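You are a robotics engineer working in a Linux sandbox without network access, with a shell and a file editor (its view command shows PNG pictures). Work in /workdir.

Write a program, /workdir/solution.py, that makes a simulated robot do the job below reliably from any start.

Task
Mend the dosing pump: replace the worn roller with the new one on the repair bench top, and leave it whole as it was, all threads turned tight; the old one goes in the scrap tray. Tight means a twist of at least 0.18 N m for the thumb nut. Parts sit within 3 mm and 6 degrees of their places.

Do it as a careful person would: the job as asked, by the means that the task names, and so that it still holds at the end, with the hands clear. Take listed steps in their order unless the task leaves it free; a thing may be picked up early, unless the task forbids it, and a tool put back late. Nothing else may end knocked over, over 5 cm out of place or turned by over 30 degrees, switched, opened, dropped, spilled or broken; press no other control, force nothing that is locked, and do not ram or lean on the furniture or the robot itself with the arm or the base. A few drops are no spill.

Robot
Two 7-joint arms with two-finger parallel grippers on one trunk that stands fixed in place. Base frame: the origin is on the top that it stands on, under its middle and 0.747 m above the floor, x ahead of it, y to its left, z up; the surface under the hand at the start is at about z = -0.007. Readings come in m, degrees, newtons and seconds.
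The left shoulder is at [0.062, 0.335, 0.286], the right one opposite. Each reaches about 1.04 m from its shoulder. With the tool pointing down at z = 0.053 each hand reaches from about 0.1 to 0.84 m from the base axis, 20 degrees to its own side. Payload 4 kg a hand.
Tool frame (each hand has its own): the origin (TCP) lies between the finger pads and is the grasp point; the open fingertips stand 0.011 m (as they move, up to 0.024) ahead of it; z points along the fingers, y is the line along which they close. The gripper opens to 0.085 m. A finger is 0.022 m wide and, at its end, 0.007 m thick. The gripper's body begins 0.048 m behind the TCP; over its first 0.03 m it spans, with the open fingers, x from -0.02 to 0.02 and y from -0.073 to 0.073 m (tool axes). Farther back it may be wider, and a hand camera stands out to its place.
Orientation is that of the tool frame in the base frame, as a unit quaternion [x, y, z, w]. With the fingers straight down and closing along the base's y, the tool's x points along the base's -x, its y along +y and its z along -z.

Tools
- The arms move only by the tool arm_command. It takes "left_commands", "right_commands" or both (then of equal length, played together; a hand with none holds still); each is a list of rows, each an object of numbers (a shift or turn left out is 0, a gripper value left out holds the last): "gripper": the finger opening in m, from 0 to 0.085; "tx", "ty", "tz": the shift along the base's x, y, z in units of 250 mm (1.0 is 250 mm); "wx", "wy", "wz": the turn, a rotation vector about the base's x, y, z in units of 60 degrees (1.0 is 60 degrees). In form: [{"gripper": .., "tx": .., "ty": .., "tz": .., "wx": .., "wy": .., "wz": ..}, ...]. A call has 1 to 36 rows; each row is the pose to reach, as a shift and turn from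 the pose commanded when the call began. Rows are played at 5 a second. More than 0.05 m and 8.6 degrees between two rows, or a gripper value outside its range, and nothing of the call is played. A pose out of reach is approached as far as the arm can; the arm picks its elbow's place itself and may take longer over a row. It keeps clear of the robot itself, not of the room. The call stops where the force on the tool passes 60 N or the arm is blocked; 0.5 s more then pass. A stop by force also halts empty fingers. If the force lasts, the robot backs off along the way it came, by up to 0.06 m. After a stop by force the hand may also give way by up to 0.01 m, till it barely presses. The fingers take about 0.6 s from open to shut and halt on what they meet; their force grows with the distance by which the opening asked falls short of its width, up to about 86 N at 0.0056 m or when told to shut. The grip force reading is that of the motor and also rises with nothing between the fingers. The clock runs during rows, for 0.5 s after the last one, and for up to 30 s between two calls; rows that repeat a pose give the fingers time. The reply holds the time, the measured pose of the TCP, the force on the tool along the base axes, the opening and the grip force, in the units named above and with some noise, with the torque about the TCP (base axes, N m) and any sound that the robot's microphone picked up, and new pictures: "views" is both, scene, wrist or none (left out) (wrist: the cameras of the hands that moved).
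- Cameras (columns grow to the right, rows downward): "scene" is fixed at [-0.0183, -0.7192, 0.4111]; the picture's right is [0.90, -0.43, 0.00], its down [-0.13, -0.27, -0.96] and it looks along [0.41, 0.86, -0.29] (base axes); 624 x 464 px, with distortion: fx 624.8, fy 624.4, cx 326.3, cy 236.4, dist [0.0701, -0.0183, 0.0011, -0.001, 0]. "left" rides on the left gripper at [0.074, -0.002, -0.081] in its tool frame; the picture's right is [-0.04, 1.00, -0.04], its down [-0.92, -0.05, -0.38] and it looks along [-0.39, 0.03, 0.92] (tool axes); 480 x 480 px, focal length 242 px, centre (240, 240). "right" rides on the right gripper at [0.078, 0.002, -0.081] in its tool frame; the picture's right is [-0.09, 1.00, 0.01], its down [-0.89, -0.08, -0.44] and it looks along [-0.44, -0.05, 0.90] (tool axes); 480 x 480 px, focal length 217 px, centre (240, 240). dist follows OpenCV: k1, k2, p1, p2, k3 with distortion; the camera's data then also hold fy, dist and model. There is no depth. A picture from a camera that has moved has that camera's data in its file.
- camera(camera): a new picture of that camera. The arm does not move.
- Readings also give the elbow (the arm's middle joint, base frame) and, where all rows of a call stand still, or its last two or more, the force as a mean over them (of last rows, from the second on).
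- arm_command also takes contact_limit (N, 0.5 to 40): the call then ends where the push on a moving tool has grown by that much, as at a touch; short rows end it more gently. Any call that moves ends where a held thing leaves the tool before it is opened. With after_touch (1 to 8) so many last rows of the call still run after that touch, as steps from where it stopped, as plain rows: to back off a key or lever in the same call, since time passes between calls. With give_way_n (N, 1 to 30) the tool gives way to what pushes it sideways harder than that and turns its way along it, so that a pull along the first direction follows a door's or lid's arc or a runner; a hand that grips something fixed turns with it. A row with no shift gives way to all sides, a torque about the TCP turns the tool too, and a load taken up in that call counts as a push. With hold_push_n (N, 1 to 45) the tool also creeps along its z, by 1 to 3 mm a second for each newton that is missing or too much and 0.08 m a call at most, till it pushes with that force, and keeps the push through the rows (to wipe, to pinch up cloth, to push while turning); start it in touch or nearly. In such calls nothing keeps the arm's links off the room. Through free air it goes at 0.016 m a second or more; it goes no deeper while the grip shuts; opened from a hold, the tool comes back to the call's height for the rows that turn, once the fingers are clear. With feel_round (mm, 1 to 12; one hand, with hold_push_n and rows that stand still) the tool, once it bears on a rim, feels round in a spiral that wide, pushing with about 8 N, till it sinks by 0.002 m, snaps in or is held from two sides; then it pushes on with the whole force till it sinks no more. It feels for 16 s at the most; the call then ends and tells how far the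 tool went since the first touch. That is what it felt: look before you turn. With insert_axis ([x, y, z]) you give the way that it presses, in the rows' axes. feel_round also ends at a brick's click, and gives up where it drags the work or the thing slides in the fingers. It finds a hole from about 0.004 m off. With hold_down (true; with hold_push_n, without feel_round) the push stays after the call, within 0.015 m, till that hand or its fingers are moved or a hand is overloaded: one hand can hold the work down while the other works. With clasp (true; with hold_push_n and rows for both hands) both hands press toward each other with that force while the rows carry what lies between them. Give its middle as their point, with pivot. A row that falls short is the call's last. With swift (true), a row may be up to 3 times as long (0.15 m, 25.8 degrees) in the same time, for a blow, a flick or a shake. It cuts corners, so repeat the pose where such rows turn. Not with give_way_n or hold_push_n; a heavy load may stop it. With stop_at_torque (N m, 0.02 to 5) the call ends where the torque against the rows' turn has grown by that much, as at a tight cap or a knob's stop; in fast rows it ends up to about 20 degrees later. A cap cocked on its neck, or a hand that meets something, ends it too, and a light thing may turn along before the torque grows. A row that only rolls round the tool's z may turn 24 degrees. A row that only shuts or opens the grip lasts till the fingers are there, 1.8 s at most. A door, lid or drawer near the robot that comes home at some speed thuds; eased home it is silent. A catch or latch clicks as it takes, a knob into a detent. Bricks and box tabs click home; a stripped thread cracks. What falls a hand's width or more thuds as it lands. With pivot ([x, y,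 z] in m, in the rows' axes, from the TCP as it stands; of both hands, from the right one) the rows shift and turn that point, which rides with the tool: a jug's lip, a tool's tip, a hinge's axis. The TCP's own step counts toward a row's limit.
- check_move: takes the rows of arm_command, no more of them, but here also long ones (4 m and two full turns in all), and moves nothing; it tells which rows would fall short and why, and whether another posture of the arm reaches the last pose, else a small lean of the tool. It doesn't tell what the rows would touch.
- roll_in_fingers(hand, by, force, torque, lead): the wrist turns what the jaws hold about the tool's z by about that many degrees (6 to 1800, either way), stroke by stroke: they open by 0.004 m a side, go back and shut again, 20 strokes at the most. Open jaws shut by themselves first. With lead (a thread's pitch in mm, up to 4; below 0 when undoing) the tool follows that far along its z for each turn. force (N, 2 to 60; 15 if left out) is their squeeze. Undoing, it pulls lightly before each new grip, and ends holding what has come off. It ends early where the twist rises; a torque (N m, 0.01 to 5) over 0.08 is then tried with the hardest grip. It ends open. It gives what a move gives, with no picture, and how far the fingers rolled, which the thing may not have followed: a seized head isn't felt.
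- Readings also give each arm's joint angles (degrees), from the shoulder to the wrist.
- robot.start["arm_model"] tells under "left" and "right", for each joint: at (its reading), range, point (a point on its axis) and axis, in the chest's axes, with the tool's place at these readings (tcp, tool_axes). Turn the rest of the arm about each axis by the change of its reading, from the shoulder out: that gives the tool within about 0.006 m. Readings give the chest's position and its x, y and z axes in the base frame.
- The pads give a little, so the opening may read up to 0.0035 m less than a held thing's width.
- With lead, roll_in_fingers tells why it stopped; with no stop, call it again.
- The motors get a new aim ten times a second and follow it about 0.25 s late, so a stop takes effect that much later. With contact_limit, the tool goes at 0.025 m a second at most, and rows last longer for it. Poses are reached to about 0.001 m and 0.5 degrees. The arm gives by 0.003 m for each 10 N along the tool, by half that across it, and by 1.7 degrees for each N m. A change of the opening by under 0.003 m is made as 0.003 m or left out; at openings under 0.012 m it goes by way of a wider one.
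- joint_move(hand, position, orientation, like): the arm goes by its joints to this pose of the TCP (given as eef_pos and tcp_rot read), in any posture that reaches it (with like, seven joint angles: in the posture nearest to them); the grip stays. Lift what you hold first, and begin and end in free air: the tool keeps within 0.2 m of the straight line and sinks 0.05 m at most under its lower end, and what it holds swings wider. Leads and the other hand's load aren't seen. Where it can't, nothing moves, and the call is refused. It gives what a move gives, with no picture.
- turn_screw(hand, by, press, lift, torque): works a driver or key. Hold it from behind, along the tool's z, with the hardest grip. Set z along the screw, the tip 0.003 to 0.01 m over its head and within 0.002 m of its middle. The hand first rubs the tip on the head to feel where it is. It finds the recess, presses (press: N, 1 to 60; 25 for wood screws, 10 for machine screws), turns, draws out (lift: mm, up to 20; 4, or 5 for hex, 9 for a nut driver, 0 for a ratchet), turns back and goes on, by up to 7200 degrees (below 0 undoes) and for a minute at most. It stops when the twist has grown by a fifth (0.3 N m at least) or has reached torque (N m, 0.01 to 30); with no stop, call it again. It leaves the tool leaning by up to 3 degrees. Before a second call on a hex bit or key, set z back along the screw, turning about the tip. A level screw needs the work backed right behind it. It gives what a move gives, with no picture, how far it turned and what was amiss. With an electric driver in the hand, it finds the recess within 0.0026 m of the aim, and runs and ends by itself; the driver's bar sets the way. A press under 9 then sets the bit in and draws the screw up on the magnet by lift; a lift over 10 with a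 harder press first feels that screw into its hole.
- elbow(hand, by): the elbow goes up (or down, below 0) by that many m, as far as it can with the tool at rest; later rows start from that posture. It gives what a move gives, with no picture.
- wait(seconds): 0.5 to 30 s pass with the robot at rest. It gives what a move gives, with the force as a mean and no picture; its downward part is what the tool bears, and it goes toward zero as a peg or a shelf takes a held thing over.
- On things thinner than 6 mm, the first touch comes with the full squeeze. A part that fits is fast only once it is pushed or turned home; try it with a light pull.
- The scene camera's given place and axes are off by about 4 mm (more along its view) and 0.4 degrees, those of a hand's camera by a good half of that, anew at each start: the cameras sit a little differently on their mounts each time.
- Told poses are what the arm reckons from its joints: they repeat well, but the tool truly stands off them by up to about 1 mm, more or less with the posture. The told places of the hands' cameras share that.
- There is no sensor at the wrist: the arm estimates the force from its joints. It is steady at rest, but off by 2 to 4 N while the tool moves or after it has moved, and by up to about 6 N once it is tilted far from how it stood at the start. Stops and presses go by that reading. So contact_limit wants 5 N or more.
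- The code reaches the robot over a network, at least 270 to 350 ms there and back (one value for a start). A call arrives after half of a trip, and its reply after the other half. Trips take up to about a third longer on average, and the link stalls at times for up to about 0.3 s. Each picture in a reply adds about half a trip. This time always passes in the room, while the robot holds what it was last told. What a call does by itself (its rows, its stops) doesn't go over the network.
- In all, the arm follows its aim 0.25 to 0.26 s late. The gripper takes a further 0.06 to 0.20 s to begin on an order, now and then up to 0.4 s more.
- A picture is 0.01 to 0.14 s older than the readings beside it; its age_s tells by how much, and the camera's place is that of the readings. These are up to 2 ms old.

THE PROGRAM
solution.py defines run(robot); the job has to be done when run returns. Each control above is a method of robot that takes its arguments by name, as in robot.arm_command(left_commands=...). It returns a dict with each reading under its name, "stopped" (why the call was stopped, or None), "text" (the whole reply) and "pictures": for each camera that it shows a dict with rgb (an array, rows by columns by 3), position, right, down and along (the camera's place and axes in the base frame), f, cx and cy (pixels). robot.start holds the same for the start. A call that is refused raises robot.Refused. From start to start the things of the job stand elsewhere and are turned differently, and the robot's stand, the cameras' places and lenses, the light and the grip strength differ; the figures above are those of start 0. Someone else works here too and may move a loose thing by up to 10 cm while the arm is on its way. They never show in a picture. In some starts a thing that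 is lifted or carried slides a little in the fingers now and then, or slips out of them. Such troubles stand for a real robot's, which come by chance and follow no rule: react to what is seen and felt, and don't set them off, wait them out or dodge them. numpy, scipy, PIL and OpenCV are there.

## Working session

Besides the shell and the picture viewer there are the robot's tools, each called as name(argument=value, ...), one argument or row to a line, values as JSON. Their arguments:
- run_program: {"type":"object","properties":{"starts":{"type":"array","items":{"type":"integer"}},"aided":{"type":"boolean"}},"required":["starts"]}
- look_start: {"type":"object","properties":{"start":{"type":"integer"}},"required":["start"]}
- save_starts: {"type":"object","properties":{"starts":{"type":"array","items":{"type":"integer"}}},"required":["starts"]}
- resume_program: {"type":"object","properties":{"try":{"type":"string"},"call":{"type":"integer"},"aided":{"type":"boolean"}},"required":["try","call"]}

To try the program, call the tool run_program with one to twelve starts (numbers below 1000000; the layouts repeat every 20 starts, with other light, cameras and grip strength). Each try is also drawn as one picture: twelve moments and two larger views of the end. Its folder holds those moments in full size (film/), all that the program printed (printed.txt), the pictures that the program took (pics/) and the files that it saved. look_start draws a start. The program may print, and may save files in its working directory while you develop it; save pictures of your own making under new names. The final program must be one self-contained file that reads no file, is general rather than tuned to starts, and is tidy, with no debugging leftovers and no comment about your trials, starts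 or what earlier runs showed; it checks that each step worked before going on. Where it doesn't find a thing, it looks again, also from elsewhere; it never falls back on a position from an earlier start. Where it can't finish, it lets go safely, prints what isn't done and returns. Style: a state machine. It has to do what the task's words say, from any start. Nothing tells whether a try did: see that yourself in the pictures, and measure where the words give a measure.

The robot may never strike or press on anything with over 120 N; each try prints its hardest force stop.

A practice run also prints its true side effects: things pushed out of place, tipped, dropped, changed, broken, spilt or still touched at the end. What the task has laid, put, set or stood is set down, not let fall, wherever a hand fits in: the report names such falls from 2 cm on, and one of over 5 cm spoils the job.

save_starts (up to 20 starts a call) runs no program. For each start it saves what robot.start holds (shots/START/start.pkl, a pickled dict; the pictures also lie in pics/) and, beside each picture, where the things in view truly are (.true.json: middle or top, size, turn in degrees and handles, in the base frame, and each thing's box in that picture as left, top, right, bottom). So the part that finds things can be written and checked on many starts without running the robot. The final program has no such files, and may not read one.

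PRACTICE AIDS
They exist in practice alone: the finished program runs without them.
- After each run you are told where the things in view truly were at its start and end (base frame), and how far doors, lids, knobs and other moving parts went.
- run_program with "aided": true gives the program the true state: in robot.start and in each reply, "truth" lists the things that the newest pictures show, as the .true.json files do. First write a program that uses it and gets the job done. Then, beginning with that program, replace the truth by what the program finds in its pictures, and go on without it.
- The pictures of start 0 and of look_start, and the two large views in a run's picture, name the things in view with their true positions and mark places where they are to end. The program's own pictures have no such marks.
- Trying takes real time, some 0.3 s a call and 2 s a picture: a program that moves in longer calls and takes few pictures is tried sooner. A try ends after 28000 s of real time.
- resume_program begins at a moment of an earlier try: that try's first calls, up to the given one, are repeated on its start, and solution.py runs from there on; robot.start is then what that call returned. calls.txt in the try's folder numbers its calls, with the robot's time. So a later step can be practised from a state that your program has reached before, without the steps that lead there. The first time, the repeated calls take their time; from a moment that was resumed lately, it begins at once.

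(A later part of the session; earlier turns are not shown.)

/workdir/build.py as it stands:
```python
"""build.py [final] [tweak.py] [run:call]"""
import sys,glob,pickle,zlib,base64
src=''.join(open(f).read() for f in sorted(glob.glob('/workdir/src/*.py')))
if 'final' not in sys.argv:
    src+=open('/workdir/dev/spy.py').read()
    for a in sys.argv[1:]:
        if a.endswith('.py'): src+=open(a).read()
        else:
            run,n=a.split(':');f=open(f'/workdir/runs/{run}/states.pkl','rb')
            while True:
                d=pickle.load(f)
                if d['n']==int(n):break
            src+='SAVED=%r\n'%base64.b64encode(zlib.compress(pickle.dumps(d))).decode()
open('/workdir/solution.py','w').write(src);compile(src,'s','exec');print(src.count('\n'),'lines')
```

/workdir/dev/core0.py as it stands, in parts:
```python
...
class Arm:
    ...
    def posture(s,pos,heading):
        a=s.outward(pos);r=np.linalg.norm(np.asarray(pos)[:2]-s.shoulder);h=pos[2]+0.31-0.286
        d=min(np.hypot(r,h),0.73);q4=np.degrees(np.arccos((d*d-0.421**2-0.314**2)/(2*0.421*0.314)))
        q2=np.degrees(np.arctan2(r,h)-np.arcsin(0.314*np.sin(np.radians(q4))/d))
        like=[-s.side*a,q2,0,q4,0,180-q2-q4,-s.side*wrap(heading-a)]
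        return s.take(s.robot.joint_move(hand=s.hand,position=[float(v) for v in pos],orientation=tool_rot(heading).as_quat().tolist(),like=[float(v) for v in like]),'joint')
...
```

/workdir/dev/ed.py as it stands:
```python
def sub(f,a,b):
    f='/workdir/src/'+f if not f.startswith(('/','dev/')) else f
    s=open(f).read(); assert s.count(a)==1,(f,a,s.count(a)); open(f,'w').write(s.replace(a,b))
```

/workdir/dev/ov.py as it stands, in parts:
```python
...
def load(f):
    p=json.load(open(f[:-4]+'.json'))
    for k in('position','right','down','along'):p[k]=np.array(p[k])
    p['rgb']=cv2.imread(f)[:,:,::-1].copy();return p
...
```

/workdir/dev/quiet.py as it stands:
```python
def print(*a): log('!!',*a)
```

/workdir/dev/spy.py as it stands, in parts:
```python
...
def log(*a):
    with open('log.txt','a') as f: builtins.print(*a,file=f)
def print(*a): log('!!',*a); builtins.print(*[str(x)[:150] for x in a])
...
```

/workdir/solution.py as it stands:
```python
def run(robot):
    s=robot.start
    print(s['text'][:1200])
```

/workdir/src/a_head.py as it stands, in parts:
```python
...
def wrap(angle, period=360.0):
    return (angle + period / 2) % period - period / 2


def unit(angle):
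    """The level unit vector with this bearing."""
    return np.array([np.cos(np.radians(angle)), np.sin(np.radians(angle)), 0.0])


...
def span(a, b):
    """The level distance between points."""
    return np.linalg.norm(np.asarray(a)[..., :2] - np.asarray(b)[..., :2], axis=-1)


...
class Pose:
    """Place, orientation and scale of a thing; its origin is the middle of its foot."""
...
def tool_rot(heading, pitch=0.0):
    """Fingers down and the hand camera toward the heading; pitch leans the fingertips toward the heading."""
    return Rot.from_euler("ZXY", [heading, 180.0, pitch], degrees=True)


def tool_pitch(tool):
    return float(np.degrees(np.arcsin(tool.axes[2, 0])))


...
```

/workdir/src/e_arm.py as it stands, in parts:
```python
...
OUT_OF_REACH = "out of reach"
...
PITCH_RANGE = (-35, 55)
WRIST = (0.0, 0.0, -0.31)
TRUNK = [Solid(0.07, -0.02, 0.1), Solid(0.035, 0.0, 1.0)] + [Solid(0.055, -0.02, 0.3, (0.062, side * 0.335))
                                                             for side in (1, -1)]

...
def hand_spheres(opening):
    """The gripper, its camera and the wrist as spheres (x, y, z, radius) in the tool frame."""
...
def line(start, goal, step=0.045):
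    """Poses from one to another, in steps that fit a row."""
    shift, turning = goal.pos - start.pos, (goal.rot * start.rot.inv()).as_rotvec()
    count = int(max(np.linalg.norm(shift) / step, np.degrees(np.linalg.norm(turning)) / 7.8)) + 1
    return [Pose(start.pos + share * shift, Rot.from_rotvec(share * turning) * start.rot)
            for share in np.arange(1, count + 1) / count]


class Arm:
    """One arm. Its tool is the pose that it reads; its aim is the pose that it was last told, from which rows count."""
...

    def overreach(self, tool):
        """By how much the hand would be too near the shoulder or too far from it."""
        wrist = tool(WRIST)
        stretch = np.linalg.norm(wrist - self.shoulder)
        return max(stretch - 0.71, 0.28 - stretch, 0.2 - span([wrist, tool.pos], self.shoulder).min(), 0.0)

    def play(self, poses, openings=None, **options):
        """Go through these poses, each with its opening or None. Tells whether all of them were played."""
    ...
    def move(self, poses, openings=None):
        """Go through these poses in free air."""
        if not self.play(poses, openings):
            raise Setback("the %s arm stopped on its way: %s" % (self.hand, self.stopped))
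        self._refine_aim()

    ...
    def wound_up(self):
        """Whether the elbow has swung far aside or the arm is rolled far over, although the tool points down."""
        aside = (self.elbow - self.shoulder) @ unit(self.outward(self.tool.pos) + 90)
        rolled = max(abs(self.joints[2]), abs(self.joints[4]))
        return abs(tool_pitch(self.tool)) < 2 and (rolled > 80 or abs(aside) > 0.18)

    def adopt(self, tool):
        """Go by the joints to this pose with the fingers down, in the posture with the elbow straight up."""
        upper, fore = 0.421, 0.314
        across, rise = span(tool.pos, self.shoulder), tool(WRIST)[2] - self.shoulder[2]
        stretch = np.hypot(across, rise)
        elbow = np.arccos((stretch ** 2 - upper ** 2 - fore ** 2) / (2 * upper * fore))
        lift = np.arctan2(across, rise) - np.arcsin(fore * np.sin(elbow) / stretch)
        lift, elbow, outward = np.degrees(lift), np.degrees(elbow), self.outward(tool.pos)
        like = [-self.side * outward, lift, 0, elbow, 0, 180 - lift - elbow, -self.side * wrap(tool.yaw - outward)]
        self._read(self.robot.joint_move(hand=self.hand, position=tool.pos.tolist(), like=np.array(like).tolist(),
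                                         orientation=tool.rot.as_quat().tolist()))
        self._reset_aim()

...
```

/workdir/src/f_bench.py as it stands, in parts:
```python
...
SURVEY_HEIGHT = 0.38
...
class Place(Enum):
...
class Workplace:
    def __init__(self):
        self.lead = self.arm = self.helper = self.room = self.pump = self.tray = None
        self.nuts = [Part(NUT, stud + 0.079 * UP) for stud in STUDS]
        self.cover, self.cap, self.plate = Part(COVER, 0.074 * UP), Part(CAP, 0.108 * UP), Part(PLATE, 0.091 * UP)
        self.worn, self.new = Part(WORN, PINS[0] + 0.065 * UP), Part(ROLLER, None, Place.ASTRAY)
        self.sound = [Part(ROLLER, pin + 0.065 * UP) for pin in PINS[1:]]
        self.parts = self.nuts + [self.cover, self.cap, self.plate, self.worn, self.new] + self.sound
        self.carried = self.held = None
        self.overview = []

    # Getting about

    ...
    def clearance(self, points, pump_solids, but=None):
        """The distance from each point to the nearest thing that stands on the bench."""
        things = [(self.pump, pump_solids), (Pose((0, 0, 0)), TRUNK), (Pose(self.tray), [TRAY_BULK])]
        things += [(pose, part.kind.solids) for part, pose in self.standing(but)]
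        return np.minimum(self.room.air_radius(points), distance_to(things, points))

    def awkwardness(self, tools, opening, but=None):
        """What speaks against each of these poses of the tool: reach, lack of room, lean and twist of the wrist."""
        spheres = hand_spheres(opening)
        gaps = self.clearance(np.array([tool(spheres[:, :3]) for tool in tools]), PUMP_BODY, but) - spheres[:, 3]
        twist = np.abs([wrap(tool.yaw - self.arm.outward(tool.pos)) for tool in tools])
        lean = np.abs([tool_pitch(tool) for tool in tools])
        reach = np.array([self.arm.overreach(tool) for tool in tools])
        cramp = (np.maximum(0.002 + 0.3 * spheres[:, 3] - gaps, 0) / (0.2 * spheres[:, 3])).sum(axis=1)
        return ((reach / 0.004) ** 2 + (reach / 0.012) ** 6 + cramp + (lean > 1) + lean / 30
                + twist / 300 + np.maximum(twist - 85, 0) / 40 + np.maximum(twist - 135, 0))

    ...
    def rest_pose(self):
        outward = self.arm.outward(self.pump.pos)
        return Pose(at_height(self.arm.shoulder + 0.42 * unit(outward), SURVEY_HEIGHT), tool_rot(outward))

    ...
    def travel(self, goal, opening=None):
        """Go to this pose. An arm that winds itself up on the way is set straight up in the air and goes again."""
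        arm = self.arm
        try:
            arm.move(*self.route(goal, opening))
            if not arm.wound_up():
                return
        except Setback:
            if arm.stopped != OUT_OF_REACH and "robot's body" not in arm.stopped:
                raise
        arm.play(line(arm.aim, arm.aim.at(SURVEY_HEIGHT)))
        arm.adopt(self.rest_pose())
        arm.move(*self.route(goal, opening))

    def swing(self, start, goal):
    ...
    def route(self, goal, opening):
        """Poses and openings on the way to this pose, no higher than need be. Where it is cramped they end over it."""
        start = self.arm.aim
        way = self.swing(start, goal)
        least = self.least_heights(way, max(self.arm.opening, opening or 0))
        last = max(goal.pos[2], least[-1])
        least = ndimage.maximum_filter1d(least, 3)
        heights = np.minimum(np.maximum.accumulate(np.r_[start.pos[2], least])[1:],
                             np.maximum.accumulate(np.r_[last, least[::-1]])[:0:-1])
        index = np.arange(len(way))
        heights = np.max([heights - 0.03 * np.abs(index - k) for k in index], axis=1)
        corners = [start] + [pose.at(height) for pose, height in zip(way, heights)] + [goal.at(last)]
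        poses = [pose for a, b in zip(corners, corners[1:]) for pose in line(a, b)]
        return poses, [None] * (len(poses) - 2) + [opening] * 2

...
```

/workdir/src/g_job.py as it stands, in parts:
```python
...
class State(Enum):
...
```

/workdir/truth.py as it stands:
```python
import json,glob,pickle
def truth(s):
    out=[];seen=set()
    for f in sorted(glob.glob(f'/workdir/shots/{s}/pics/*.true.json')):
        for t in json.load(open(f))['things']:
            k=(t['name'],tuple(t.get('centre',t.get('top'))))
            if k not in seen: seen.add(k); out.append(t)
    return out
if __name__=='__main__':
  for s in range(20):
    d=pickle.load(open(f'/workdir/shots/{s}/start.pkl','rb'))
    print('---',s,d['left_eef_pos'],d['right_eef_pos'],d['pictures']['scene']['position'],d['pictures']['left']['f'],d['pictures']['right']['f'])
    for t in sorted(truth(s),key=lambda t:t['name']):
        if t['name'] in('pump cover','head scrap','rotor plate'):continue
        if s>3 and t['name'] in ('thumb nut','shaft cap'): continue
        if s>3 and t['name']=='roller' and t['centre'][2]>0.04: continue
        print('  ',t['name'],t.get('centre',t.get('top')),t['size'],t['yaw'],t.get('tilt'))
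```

```bash
cd /workdir && cat dev/ed.py && python3 - <<'E'
import sys; sys.path.insert(0,'dev')
from ed import sub
sub('src/e_arm.py','''    def overreach(self, tool):
        """By how much the hand would be too near the shoulder or too far from it."""
        wrist = tool(WRIST)
        stretch = np.linalg.norm(wrist - self.shoulder)
        return max(stretch - 0.71, 0.28 - stretch, 0.2 - span([wrist, tool.pos], self.shoulder).min(), 0.0)
''','''    def posture(self, tool):
        """The upper arm's lean and the elbow's bend for this pose, with the elbow straight up."""
        across, rise = span(tool(WRIST), self.shoulder), tool(WRIST)[2] - self.shoulder[2]
        cosine = (across ** 2 + rise ** 2 - UPPER_ARM ** 2 - FOREARM ** 2) / (2 * UPPER_ARM * FOREARM)
        elbow = np.arccos(np.clip(cosine, -1, 1))
        lean = np.arctan2(across, rise) - np.arctan2(FOREARM * np.sin(elbow), UPPER_ARM + FOREARM * np.cos(elbow))
        return np.degrees(lean), np.degrees(elbow)

    def overreach(self, tool):
        """By how much the hand would be too near the shoulder, too far from it, or bent too far against the forearm."""
        wrist, slope = tool(WRIST), np.radians(sum(self.posture(tool)))
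        stretch = np.linalg.norm(wrist - self.shoulder)
        forearm = np.sin(slope) * unit(self.outward(wrist)) + np.cos(slope) * UP
        return max(stretch - 0.71, 0.28 - stretch, 0.2 - span([wrist, tool.pos], self.shoulder).min(),
                   (wrist - tool.pos) @ forearm - 0.1, 0.0)

    def eased(self, tool):
        """This pose with as much of its pitch as the arm can manage there."""
        tools = [Pose(tool.pos, tool_rot(tool.yaw, pitch)) for pitch in np.linspace(tool_pitch(tool), 0, 8)]
        return min(tools, key=lambda tool: max(self.overreach(tool), 0.012))
''')
sub('src/e_arm.py','''        upper, fore = 0.421, 0.314
        across, rise = span(tool.pos, self.shoulder), tool(WRIST)[2] - self.shoulder[2]
        stretch = np.hypot(across, rise)
        elbow = np.arccos((stretch ** 2 - upper ** 2 - fore ** 2) / (2 * upper * fore))
        lift = np.arctan2(across, rise) - np.arcsin(fore * np.sin(elbow) / stretch)
        lift, elbow, outward = np.degrees(lift), np.degrees(elbow), self.outward(tool.pos)
        like = [-self.side * outward, lift, 0, elbow, 0, 180 - lift - elbow, -self.side * wrap(tool.yaw - outward)]
''','''        (lean, elbow), outward = self.posture(tool), self.outward(tool.pos)
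        like = [-self.side * outward, lean, 0, elbow, 0, 180 - lean - elbow, -self.side * wrap(tool.yaw - outward)]
''')
sub('src/e_arm.py','''WRIST = (0.0, 0.0, -0.31)
''','''WRIST = (0.0, 0.0, -0.31)
UPPER_ARM, FOREARM = 0.421, 0.314
''')
sub('src/f_bench.py','''        self.overview = []

    # Getting''','''        self.overview, self.unreached = [], []

    # Getting''')
sub('src/f_bench.py','''        """What speaks against each of these poses of the tool: reach, lack of room, lean and twist of the wrist."""
        spheres = hand_spheres(opening)
        gaps = self.clearance(np.array([tool(spheres[:, :3]) for tool in tools]), PUMP_BODY, but) - spheres[:, 3]
''','''        """What speaks against each of these poses of the tool: reach, lack of room, lean, twist and failed ways there."""
        spheres = hand_spheres(opening)
        hands = np.array([tool(spheres[:, :3]) for tool in tools])
        gaps = self.clearance(hands, PUMP_BODY, but) - spheres[:, 3]
        failures = sum(span(hands, goal(spheres[:, :3])).max(axis=1) < 0.07 for goal in self.unreached)
''')
sub('src/f_bench.py','''cramp + (lean > 1) + lean / 30
''','''cramp + (lean > 1) + lean / 30 + 3 * failures
''')
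sub('src/f_bench.py','''        arm.play(line(arm.aim, arm.aim.at(SURVEY_HEIGHT)))
        arm.adopt(self.rest_pose())
        arm.move(*self.route(goal, opening))
''','''        arm.play(line(arm.aim, arm.eased(arm.aim.at(SURVEY_HEIGHT))))
        arm.adopt(self.rest_pose())
        try:
            arm.move(*self.route(goal, opening))
        except Setback:
            self.unreached.append(goal)
            raise
''')
sub('src/f_bench.py','''[pose.at(height) for pose, height in zip(way, heights)]''','''[self.arm.eased(pose.at(height)) for pose, height in zip(way, heights)]''')
E
awk 'length>120{print FILENAME": "FNR}' src/*.py; cat dev/dv.py | head -60; sed -n '/^class Room/,$p' src/d_find.py
```

```text
def sub(f,a,b):
    f='/workdir/src/'+f if not f.startswith(('/','dev/')) else f
    s=open(f).read(); assert s.count(a)==1,(f,a,s.count(a)); open(f,'w').write(s.replace(a,b))
import sys,glob,json,pickle,re,time
sys.path.insert(0,'/workdir')
exec(''.join(open(f).read() for f in sorted(glob.glob('/workdir/src/*.py'))))
from truth import truth
np.set_printoptions(precision=2,suppress=True,linewidth=200)
def startof(run): return int(re.search(r'start(\d+)',run).group(1))
def loadpic(f):
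    p=json.load(open(f[:-4]+'.json'));p['rgb']=cv2.imread(f)[:,:,::-1].copy();return p
def camtool(s,h):
    if not glob.glob(f'/workdir/shots/{s}/start.pkl'): s=0
    d=pickle.load(open(f'/workdir/shots/{s}/start.pkl','rb'));p=d['pictures'][h]
    return Pose(p['position'],Rot.from_matrix(np.c_[p['right'],p['down'],p['along']])).inverse()*Pose(d[h+'_eef_pos'],Rot.from_quat(d[h+'_tcp_rot']))
def loadview(f,mount=None,opening=0.085):
    p=loadpic(f);h=f.split('_')[-1][:-4]
    if h=='scene':return View(p)
    tool=Pose(p['position'],Rot.from_matrix(np.c_[p['right'],p['down'],p['along']]))*camtool(startof(f),h)
    v=View(p,mount,tool,opening);v.file=f;return v
def truepump(s):
    T=truth(s%20);b=[t for t in T if t['name']=='pump body'][0]
    P=np.array([t['centre'] for t in T if t['name']=='thumb nut']);c=P.mean(0)
    return Pose([c[0],c[1],b['foot_top_z'][0]],turn(b['yaw']-90),(b['size'][0]+b['size'][1])/0.337)
def draw(v,things,half=None,size=500,mask=False):
    pts=[v.project(t[0](contour(v,t[0],t[1],[u[:2] for u in things[:i]])[0])) for i,t in enumerate(things) if t[2]]
    pts=np.vstack(pts);c=(pts.min(0)+pts.max(0))/2 if len(pts) else np.array([240,240]);half=half or (np.ptp(pts,axis=0).max()/2+8 if len(pts) else 240)
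    S=size/2/half;M=np.array([[S,0,size/2-S*c[0]],[0,S,size/2-S*c[1]]])
    rgb=v.rgb.copy()
    if mask: rgb[...,0]+=70*(1-v.maps['open'])
    im=np.ascontiguousarray(cv2.warpAffine(rgb,M,(size,size),flags=cv2.INTER_CUBIC).clip(0,255).astype(np.uint8)[:,:,::-1])
    for u in pts@M[:,:2].T+M[:,2]: cv2.circle(im,(int(round(u[0])),int(round(u[1]))),1 if S>3 else 0,(0,255,255),-1)
    return im
def sheet(ims,cols,out='/workdir/pics/m.png'):
    ims=list(ims)+[np.zeros_like(ims[0])]*(-len(ims)%cols)
    cv2.imwrite(out,np.vstack([np.hstack(ims[i:i+cols]) for i in range(0,len(ims),cols)]))
def crop(v,p,r,size=380):
    p=np.array(p);c=v.project(p);half=r*v.focal[0]/np.linalg.norm(p-v.position);S=size/2/half;M=np.array([[S,0,size/2-S*c[0]],[0,S,size/2-S*c[1]]])
    return np.ascontiguousarray(cv2.warpAffine(v.rgb,M,(size,size),flags=cv2.INTER_CUBIC).clip(0,255).astype(np.uint8)[:,:,::-1])
def pic(run,n,mount=None,opening=0.085): return loadview(glob.glob(f'/workdir/runs/{run}/pics/{n:03d}_*.png')[0],mount,opening)
def things(s):
    T=[];seen=set();s%=20
    for k in (s,s+20,s+1000,s+50000):
        for t in truth(k):
            key=(t['name'],tuple(np.round(t.get('centre',t.get('top'))[:2],2)))
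            if key not in seen: seen.add(key);T.append(t)
    return T
_sp=open('/workdir/dev/spy.py').read()
exec(_sp[_sp.index('def _p('):_sp.index('SAVED=None')]);exec(re.search(r'TN=.*',_sp).group(0))
def mm(v): return '['+' '.join('%.1f'%(x*1000) for x in np.ravel(v))+']'
def pkls(f):
    out=[];f=open(f,'rb')
    try:
        while True: out.append(pickle.load(f))
    except EOFError: return out
class Rec:
    def __init__(s,run):
        s.run=run;s.V=pkls(f'/workdir/runs/{run}/views.pkl');s.S=pkls(f'/workdir/runs/{run}/states.pkl')
        fs=[f for f in sorted(glob.glob(f'/workdir/runs/{run}/pics/*.png'),key=lambda f:int(f.split('/')[-1].split('_')[0])) if '/000_' not in f and 'scene' not in f]
        P=[np.array(json.load(open(f[:-4]+'.json'))['position']) for f in fs];i=0
        for d in s.V:
            while np.linalg.norm(_u(d['tool']).inverse()(P[i])-(0.076,0,-0.081))>0.02:i+=1
            d['file']=fs[i];i+=1
class Room:
    """Where the bench is bare and how much air there is over it.

    What hides the bench, but for the pump and the tray, is taken to rise steeply away from the pump.
    """

    STEP = 0.01
    TALLEST = 0.32

    def __init__(self, views, pump, tray=None):
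        self.cells = grid(at_height(WORK_AREA, pump[2]), 0.65, self.STEP)
        for view in views:
            view.maps["bench"] = bench_mask(view, pump)
        bare = mean_seen(views, "bench", self.cells) > 0.2
        self.bare = ndimage.distance_transform_edt(bare) * self.STEP
        hidden = ~bare & (span(self.cells, pump) > 0.125) & (tray is None or span(self.cells, tray) > 0.095)
        hidden = ndimage.binary_opening(hidden, iterations=2).astype(float)
        inward = (pump - self.cells) / (span(self.cells, pump)[..., None] + 1e-9)
        behind = [self._look_up(hidden, self.cells + k * self.STEP * inward) > 0.5 for k in range(17)]
        heights = np.minimum(1.9 * self.STEP * np.cumprod(behind, axis=0).sum(axis=0), self.TALLEST)
        self.air = ndimage.distance_transform_edt(np.arange(0, 0.5, self.STEP) >= heights[..., None]) * self.STEP

    def _look_up(self, table, points):
        index = (points - self.cells[0, 0])[..., :table.ndim] / self.STEP
        return ndimage.map_coordinates(table, np.moveaxis(index, -1, 0), order=1, mode="nearest")

    def avoid(self, place):
        self.bare = np.minimum(self.bare, span(self.cells, place))

    def bare_radius(self, points):
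        return self._look_up(self.bare, points)

    def by_bench(self, points):
        return self._look_up(ndimage.maximum_filter(self.bare, 7), points) > 0.01

    def air_radius(self, points):
        return self._look_up(self.air, points)

Traceback (most recent call last):
  File "<stdin>", line 3, in <module>
  File "/workdir/dev/ed.py", line 3, in sub
    s=open(f).read(); assert s.count(a)==1,(f,a,s.count(a)); open(f,'w').write(s.replace(a,b))
      ~~~~^^^
FileNotFoundError: [Errno 2] No such file or directory: '/workdir/src/src/e_arm.py'
```

```bash
cd /workdir && python3 - <<'E'
import sys; sys.path.insert(0,'dev')
from ed import sub
sub('e_arm.py','''    def overreach(self, tool):
        """By how much the hand would be too near the shoulder or too far from it."""
        wrist = tool(WRIST)
        stretch = np.linalg.norm(wrist - self.shoulder)
        return max(stretch - 0.71, 0.28 - stretch, 0.2 - span([wrist, tool.pos], self.shoulder).min(), 0.0)
''','''    def posture(self, wrist):
        """The upper arm's lean and the elbow's bend that bring the wrist to this place, with the elbow straight up."""
        across, rise = span(wrist, self.shoulder), wrist[2] - self.shoulder[2]
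        cosine = (across ** 2 + rise ** 2 - UPPER_ARM ** 2 - FOREARM ** 2) / (2 * UPPER_ARM * FOREARM)
        elbow = np.arccos(np.clip(cosine, -1, 1))
        lean = np.arctan2(across, rise) - np.arctan2(FOREARM * np.sin(elbow), UPPER_ARM + FOREARM * np.cos(elbow))
        return np.degrees(lean), np.degrees(elbow)

    def overreach(self, tool):
        """By how much the hand would be too near the shoulder, too far from it, or bent too far against the forearm."""
        wrist = tool(WRIST)
        stretch, slope = np.linalg.norm(wrist - self.shoulder), np.radians(sum(self.posture(wrist)))
        forearm = np.sin(slope) * unit(self.outward(wrist)) + np.cos(slope) * UP
        return max(stretch - 0.71, 0.28 - stretch, 0.2 - span([wrist, tool.pos], self.shoulder).min(),
                   (wrist - tool.pos) @ forearm - 0.1, 0.0)

    def eased(self, tool):
        """This pose with as much of its pitch as the arm can manage there."""
        tools = [Pose(tool.pos, tool_rot(tool.yaw, pitch)) for pitch in np.linspace(tool_pitch(tool), 0, 8)]
        return min(tools, key=lambda other: max(self.overreach(other), 0.012))
''')
sub('e_arm.py','''        upper, fore = 0.421, 0.314
        across, rise = span(tool.pos, self.shoulder), tool(WRIST)[2] - self.shoulder[2]
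        stretch = np.hypot(across, rise)
        elbow = np.arccos((stretch ** 2 - upper ** 2 - fore ** 2) / (2 * upper * fore))
        lift = np.arctan2(across, rise) - np.arcsin(fore * np.sin(elbow) / stretch)
        lift, elbow, outward = np.degrees(lift), np.degrees(elbow), self.outward(tool.pos)
        like = [-self.side * outward, lift, 0, elbow, 0, 180 - lift - elbow, -self.side * wrap(tool.yaw - outward)]
''','''        (lean, elbow), outward = self.posture(tool(WRIST)), self.outward(tool.pos)
        like = [-self.side * outward, lean, 0, elbow, 0, 180 - lean - elbow, -self.side * wrap(tool.yaw - outward)]
''')
sub('e_arm.py','''WRIST = (0.0, 0.0, -0.31)
''','''WRIST = (0.0, 0.0, -0.31)
UPPER_ARM, FOREARM = 0.421, 0.314
''')
sub('f_bench.py','''        self.overview = []

    # Getting''','''        self.overview, self.unreached = [], []

    # Getting''')
sub('f_bench.py','''        """What speaks against each of these poses of the tool: reach, lack of room, lean and twist of the wrist."""
        spheres = hand_spheres(opening)
        gaps = self.clearance(np.array([tool(spheres[:, :3]) for tool in tools]), PUMP_BODY, but) - spheres[:, 3]
''','''        """What speaks against each of these poses: reach, lack of room, lean, twist, and failures to get near it."""
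        spheres = hand_spheres(opening)
        hands = np.array([tool(spheres[:, :3]) for tool in tools])
        gaps = self.clearance(hands, PUMP_BODY, but) - spheres[:, 3]
        failures = sum(span(hands, goal(spheres[:, :3])).max(axis=1) < 0.07 for goal in self.unreached)
''')
sub('f_bench.py','''cramp + (lean > 1) + lean / 30
''','''cramp + (lean > 1) + lean / 30 + 3 * failures
''')
sub('f_bench.py','''        try:
            arm.move(*self.route(goal, opening))
            if not arm.wound_up():
                return
        except Setback:
            if arm.stopped != OUT_OF_REACH and "robot's body" not in arm.stopped:
                raise
        arm.play(line(arm.aim, arm.aim.at(SURVEY_HEIGHT)))
        arm.adopt(self.rest_pose())
        arm.move(*self.route(goal, opening))
''','''        self.unreached.append(goal)
        try:
            arm.move(*self.route(goal, opening))
        except Setback:
            if arm.stopped != OUT_OF_REACH and "robot's body" not in arm.stopped:
                raise
        if arm.stopped or arm.wound_up():
            arm.play(line(arm.aim, arm.eased(arm.aim.at(SURVEY_HEIGHT))))
            arm.adopt(self.rest_pose())
            arm.move(*self.route(goal, opening))
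        self.unreached.pop()
''')
sub('f_bench.py','''[pose.at(height) for pose, height in zip(way, heights)]''','''[self.arm.eased(pose.at(height)) for pose, height in zip(way, heights)]''')
E
awk 'length>120{print FILENAME": "FNR}' src/*.py; sed -n '60,100p' dev/dv.py; cat > dev/t16.py <<'E'
exec(open('/workdir/dev/dv.py').read())
class R: pass
r=R();r.start=pickle.load(open('/workdir/shots/0/start.pkl','rb'))
A={h:Arm(r,h) for h in('left','right')}
E=[]
for f in glob.glob('/workdir/runs/02[0-9]_*/log.txt'):
    for l in open(f):
        m=re.search(r'\[(\S+) (\S+) (\S+)\] h(\S+) p(\S+) .* q(\S+) e',l)
        if not m: continue
        q=[float(x) for x in m.group(6).split(',')]
        if abs(q[5])<100: continue
        t=Pose(np.array([float(m.group(i)) for i in(1,2,3)])/1e3,tool_rot(float(m.group(4)),float(m.group(5))))
        best=None
        for a in A.values():
            w=t(WRIST);le,el=a.posture(w);s=np.radians(le+el);fo=np.sin(s)*unit(a.outward(w))+np.cos(s)*UP
            b=np.degrees(np.arccos(fo@t.axis))
            if best is None or abs(el-q[3])<best[0]: best=(abs(el-q[3]),b,a.overreach(t))
        E.append((abs(q[5]),best[1],best[2],tool_pitch(t)))
E=np.array(E);print(len(E));d=E[:,0]-E[:,1];print(np.percentile(d,[0,5,50,95,99,100]))
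print(E[np.argsort(-E[:,0])[:12]])
E
python3 dev/t16.py; grep -h "out of reach" runs/02[0-9]_*/log.txt | cut -c1-260 | head
```

```text
            d['file']=fs[i];i+=1
    def view(s,i): d=s.V[i];return View(loadpic(d['file']),np.array(s.V[max(i,min(11,len(s.V)-1))]['mount']) if d['hand']==s.S[0]['hand'] else None,_u(d['tool']),d['opening'])
    def job(s,i):
        d=s.V[i];R=type('R',(),dict(start=pickle.load(open('/workdir/shots/0/start.pkl','rb')),Refused=Exception))();job=Job(R);restore(job,R,dict([x for x in s.S if x['n']<=d['n']][-1],parts=d['parts'],pump=d['pump']));job.part=job.parts[d['part']];return job
    def groups(s,who):
        """first index of each run of three views taken by who"""
        out=[];i=0
        while i<len(s.V)-2:
            w=[x for x in s.V[i]['who'] if x in('examine','find','stands','see_pump','see_tray','inspect')]
            if w and w[-1]==who: out.append(i);i+=3 if who in('examine','find','inspect') else 1
            else:i+=1
        return out
    def true(s,i,job):
        p=job.part;T=[t for d in s.V[i:i+3] for t in d['truth'] if t['name']==TN[p.kind.name]]
        return [t for t in T if all(np.linalg.norm(np.array(t['centre'])-pose(p.kind.height/2*UP))>0.012 for o,pose in job.standing(p) if o.kind is p.kind)][:1]
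190
[-14.35  -0.84   0.83   7.82  16.88  20.74]
[[119.   117.53   0.04 -33.  ]
 [118.   116.41   0.04 -33.  ]
 [118.   117.41   0.04 -33.  ]
 [118.   119.13   0.05 -33.  ]
 [118.   116.74   0.04 -33.  ]
 [118.   116.52   0.04 -33.  ]
 [117.   115.48   0.03 -33.  ]
 [117.   118.39   0.05 -33.  ]
 [116.   116.91   0.04 -32.  ]
 [116.   117.3    0.04 -33.  ]
 [116.   115.34   0.03 -33.  ]
 [116.   116.01   0.04 -32.  ]]
  255 travel<look 36 t779 [165.0 316.2 314.4] h-139.1 p40 w84.8 g0 F[0 1 0] T0.33 q134,-0,163,119,-7,100,170 e-2 stopped in row 9 (left hand): the arm was blocked (arm near the robot's body); the commanded pose is now the m left hand out of reach, approached a
  266 travel<look 36 t814 [166.9 318.6 322.2] h-131.4 p40 w84.8 g0 F[-0 1 -0] T0.29 q131,1,166,119,-9,101,168 e-2  left hand out of reach, approached as far as the arm can: row 9 (row 9: the arm would meet
  271 travel<look 36 t838 [165.7 294.2 313.9] h-141.0 p40 w84.8 g0 F[1 1 -1] T0.14 q144,0,168,120,-10,99,167 e-2  left hand out of reach, approached as far as the arm can: row 9 (row 9: the arm would meet
  276 travel<look 36 t862 [0.6 228.6 286.5] h-10.4 p30 w84.8 g0 F[2 -0 -2] T0.21 q8,8,-151,125,18,88,-155 e4  left hand out of reach, approached as far as the arm can: row 7 (row 7: the arm would meet
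  281 travel<straddle 36 t885 [163.6 304.7 317.4] h-138.6 p40 w84.8 g0 F[1 0 -0] T0.10 q138,1,167,120,-9,100,169 e-2  left hand out of reach, approached as far as the arm can: row 9 (row 9: the arm would meet
  285 travel<straddle 8 t909 [97.1 233.9 329.5] h178.6 p55 w84.8 g0 F[1 -0 0] T0.01 q14,100,-169,120,19,103,5 e35  left hand out of reach, approached as far as the arm can: row 2 (row 2: the arm would meet
!! PICK_UP: the left arm stopped on its way: out of reach
  288 travel<look 36 t914 [97.8 234.5 329.6] h-179.0 p55 w84.8 g0 F[0 1 2] T0.47 q17,100,-174,120,19,104,-1 e34  left hand out of reach, approached as far as the arm can: row 3 (row 3: the arm would meet
  293 travel<straddle 36 t936 [164.7 305.2 318.0] h-138.1 p40 w84.8 g0 F[1 1 -1] T0.16 q140,1,168,119,-9,100,168 e-2  left hand out of reach, approached as far as the arm can: row 9 (row 9: the arm would meet
  297 travel<straddle 8 t959 [98.3 229.2 330.2] h-179.6 p55 w84.8 g0 F[-0 1 1] T0.32 q-3,94,-150,119,17,97,28 e41  left hand out of reach, approached as far as the arm can: row 2 (row 2: the arm would meet
```

```bash
cd /workdir && grep "# NEXT_STEP" runs/029_start64/log.txt | sed -n 8,12p; cat > dev/x.py <<'E'
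def tweak(job,spy):
    job.free_spots=lambda part,count:[np.array([0.532,-0.33,job.pump.pos[2]])]
    nxt=job.next_step
    job.next_step=lambda:State.END if job.new.place is Place.PUMP else nxt()
E
n=$(grep "# NEXT_STEP worn" runs/029_start64/log.txt | head -1 | awk '{print $6}'); echo $n; python3 build.py dev/quiet.py dev/x.py 029_start64:$n
```

```text
# NEXT_STEP rotor plate call 172 real 811
# NEXT_STEP worn roller call 188 real 835
# NEXT_STEP new roller call 201 real 855
# NEXT_STEP new roller call 220 real 883
# NEXT_STEP rotor plate call 237 real 912
188
1715 lines
```

resume_program(
  try="029_start64",
  call=188,
  aided=true,
)

```text
start 64: the program ran to its end; ended at 730 s after 34 calls; force stops 0; side effects: head roller1 is still touched; picture: runs/031_start64/film.png
truly, at the start (base frame, m): roller middle [0.085, -0.101, 0.007], turned 113.0 degrees; roller middle [0.323, -0.126, 0.078], turned -94.0 degrees; roller middle [0.326, -0.078, 0.078], turned -94.0 degrees; rotor plate middle [0.304, -0.1, 0.1], turned -94.0 degrees; pump cover middle [0.324, -0.102, 0.102], turned -94.0 degrees; shaft cap middle [0.311, -0.101, 0.118], turned -94.0 degrees; thumb nut middle [0.379, -0.106, 0.102], turned -177.0 degrees; thumb nut middle [0.281, -0.039, 0.103], turned 166.0 degrees; thumb nut middle [0.273, -0.158, 0.101], turned 51.0 degrees; worn roller middle [0.283, -0.099, 0.078], turned -94.0 degrees; head scrap top [0.195, 0.139, -0.003], turned -56.0 degrees; leaflet middle [0.578, -0.004, 0.121], turned -89.0 degrees; pump body middle [0.309, -0.101, 0.056], turned -94.0 degrees
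truly, at the end (base frame, m): roller middle [0.532, -0.33, 0.024], turned 75.0 degrees; roller middle [0.324, -0.126, 0.078], turned -93.0 degrees; roller middle [0.327, -0.078, 0.078], turned -94.0 degrees; rotor plate middle [0.545, -0.325, 0.002], turned -136.0 degrees; pump cover middle [0.415, -0.471, 0.022], turned -156.0 degrees; shaft cap middle [0.26, 0.249, 0.001], turned 14.0 degrees; thumb nut middle [0.37, 0.099, 0.016], turned 162.0 degrees; thumb nut middle [0.331, 0.21, 0.016], turned 140.0 degrees; thumb nut middle [0.44, -0.311, 0.016], turned -29.0 degrees; worn roller middle [0.199, 0.149, 0.011], turned -19.0 degrees; head scrap top [0.195, 0.14, -0.003], turned -56.0 degrees; pump body middle [0.31, -0.101, 0.056], turned -94.0 degrees; leaflet middle [0.578, -0.004, 0.121], turned -89.0 degrees
```

```bash
cd /workdir && head -30 runs/031_start64/log.txt | cut -c1-200
```

```text
# NEXT_STEP  call 188 real 826
# SEEK new roller call 188 real 826
  189 travel<look 20 t662 [129.9 -104.7 127.3] h174.3 p0 w85.3 g0 F[1 -3 2] T0.09 q40,12,-37,137,13,34,87 e-5 
  190 PIC right
 = part new roller True BENCH [84.9 -100.1 -7.1] y90.0 t0 ax-118 | true [85.0 -101.0] y113.0 t0 z[-0.007, 0.021]
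# PICK_UP new roller call 190 real 829
  191 travel<straddle 26 t669 [92.7 -93.9 104.9] h39.3 p-35 w34.7 g0 F[0 -0 2] T-0.07 q38,41,-38,116,5,60,-39 e-20 
  192 feel<straddle<pick_up 4 t673 [93.0 -93.5 29.0] h39.3 p-35 w34.7 g0 F[0 -1 3] T0.05 q41,51,-33,117,10,49,-40 e-22 
  193 grip<squeeze<pick_up 1 t675 [93.1 -93.3 29.2] h39.3 p-35 w20.7 g43 F[0 -1 3] T0.04 q41,51,-33,117,10,49,-40 e-22 
  194 pick_up 3 t676 [92.8 -93.1 49.4] h39.3 p-35 w20.7 g43 F[-0 -1 2] T-0.10 q40,48,-34,117,9,52,-40 e-21 
# SET_DOWN new roller call 194 real 838
  195 travel<lay 27 t682 [542.7 -329.9 65.0] h0.3 p-35 w20.7 g43 F[0 -2 3] T-0.08 q-7,67,-20,52,15,98,-9 e-5 
  196 feel<touch<lay 2 t684 [542.7 -329.7 46.5] h0.3 p-35 w20.7 g43 F[0 -2 4] T-0.17 q-7,68,-20,52,15,97,-9 e-5 TOUCH2
!! SET_DOWN: the new roller found no ground where it was to be set down
# SET_DOWN new roller call 196 real 845
  197 travel<lay 3 t686 [541.8 -329.8 65.1] h0.3 p-35 w20.7 g42 F[1 -2 3] T-0.17 q-7,66,-20,52,15,98,-9 e-5 
  198 feel<touch<lay 2 t688 [541.9 -329.4 46.6] h0.3 p-35 w20.7 g44 F[0 -1 4] T-0.11 q-7,68,-19,53,15,96,-9 e-5 TOUCH2
!! SET_DOWN: the new roller found no ground where it was to be set down
# SET_DOWN new roller call 198 real 848
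  199 travel<lay 3 t689 [542.2 -330.3 64.4] h0.3 p-35 w20.7 g43 F[0 0 4] T0.02 q-7,66,-19,52,14,98,-9 e-5 
  200 feel<touch<lay 2 t692 [542.6 -329.5 46.6] h0.8 p-35 w20.7 g43 F[1 -1 3] T-0.08 q-7,68,-19,52,15,97,-8 e-5 TOUCH2
!! SET_DOWN: the new roller found no ground where it was to be set down
# SET_DOWN new roller call 200 real 852
  201 travel<lay 3 t693 [542.2 -329.7 64.9] h0.8 p-35 w20.7 g43 F[1 -1 1] T-0.12 q-7,66,-19,52,14,98,-8 e-5 
  202 feel<touch<lay 2 t695 [542.7 -329.9 46.7] h0.8 p-35 w20.7 g43 F[1 -2 1] T-0.14 q-7,68,-19,52,14,97,-8 e-5 TOUCH2
!! SET_DOWN: the new roller found no ground where it was to be set down
# SET_DOWN new roller call 202 real 855
  203 travel<lay 3 t696 [542.1 -329.9 65.0] h0.8 p-35 w20.7 g43 F[-0 -1 2] T-0.04 q-7,66,-19,52,14,98,-8 e-5 
  204 feel<touch<lay 2 t698 [542.6 -329.9 46.2] h0.8 p-35 w20.7 g43 F[-0 -2 3] T-0.09 q-7,68,-18,52,14,97,-8 e-5 TOUCH2
!! SET_DOWN: the new roller found no ground where it was to be set down
```

```bash
cd /workdir && python3 build.py dev/quiet.py && cat sn.sh tg.sh
```

```text
1710 lines
#!/bin/bash
for r in "$@"; do echo "== $r adopt $(grep -c adopt runs/$r/log.txt) $(grep '^#' runs/$r/log.txt | tail -1)"; grep -E "^!!|Error|stopped|out of reach|thud|crack" runs/$r/log.txt | grep -v "tighten" | cut -c1-150 | head -${N:-14}; done
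#!/bin/bash
for r in "$@"; do echo "== $r"; awk '/# SCREW_ON/{c=1} c' runs/$r/log.txt | grep -E "^ = pump|roll<|wrench<[a-z_<]* ([5-9]|[1-9][0-9]) |^!!|^ = top" | sed -E 's/ q[-0-9,]+ e[-0-9]+//; s/the twist at the wrist rose to the torque asked for/ROSE/; s/\((left|right) hand\): the torque grew.*//; s/ s[01]\.[0-9]+ .*//; s/ t[0-9]+ \[/ [/; s/wrench<turn_firmly<tighten/W/; s/\| true.*//' | cut -c1-150 | head -${N:-60}; done
```

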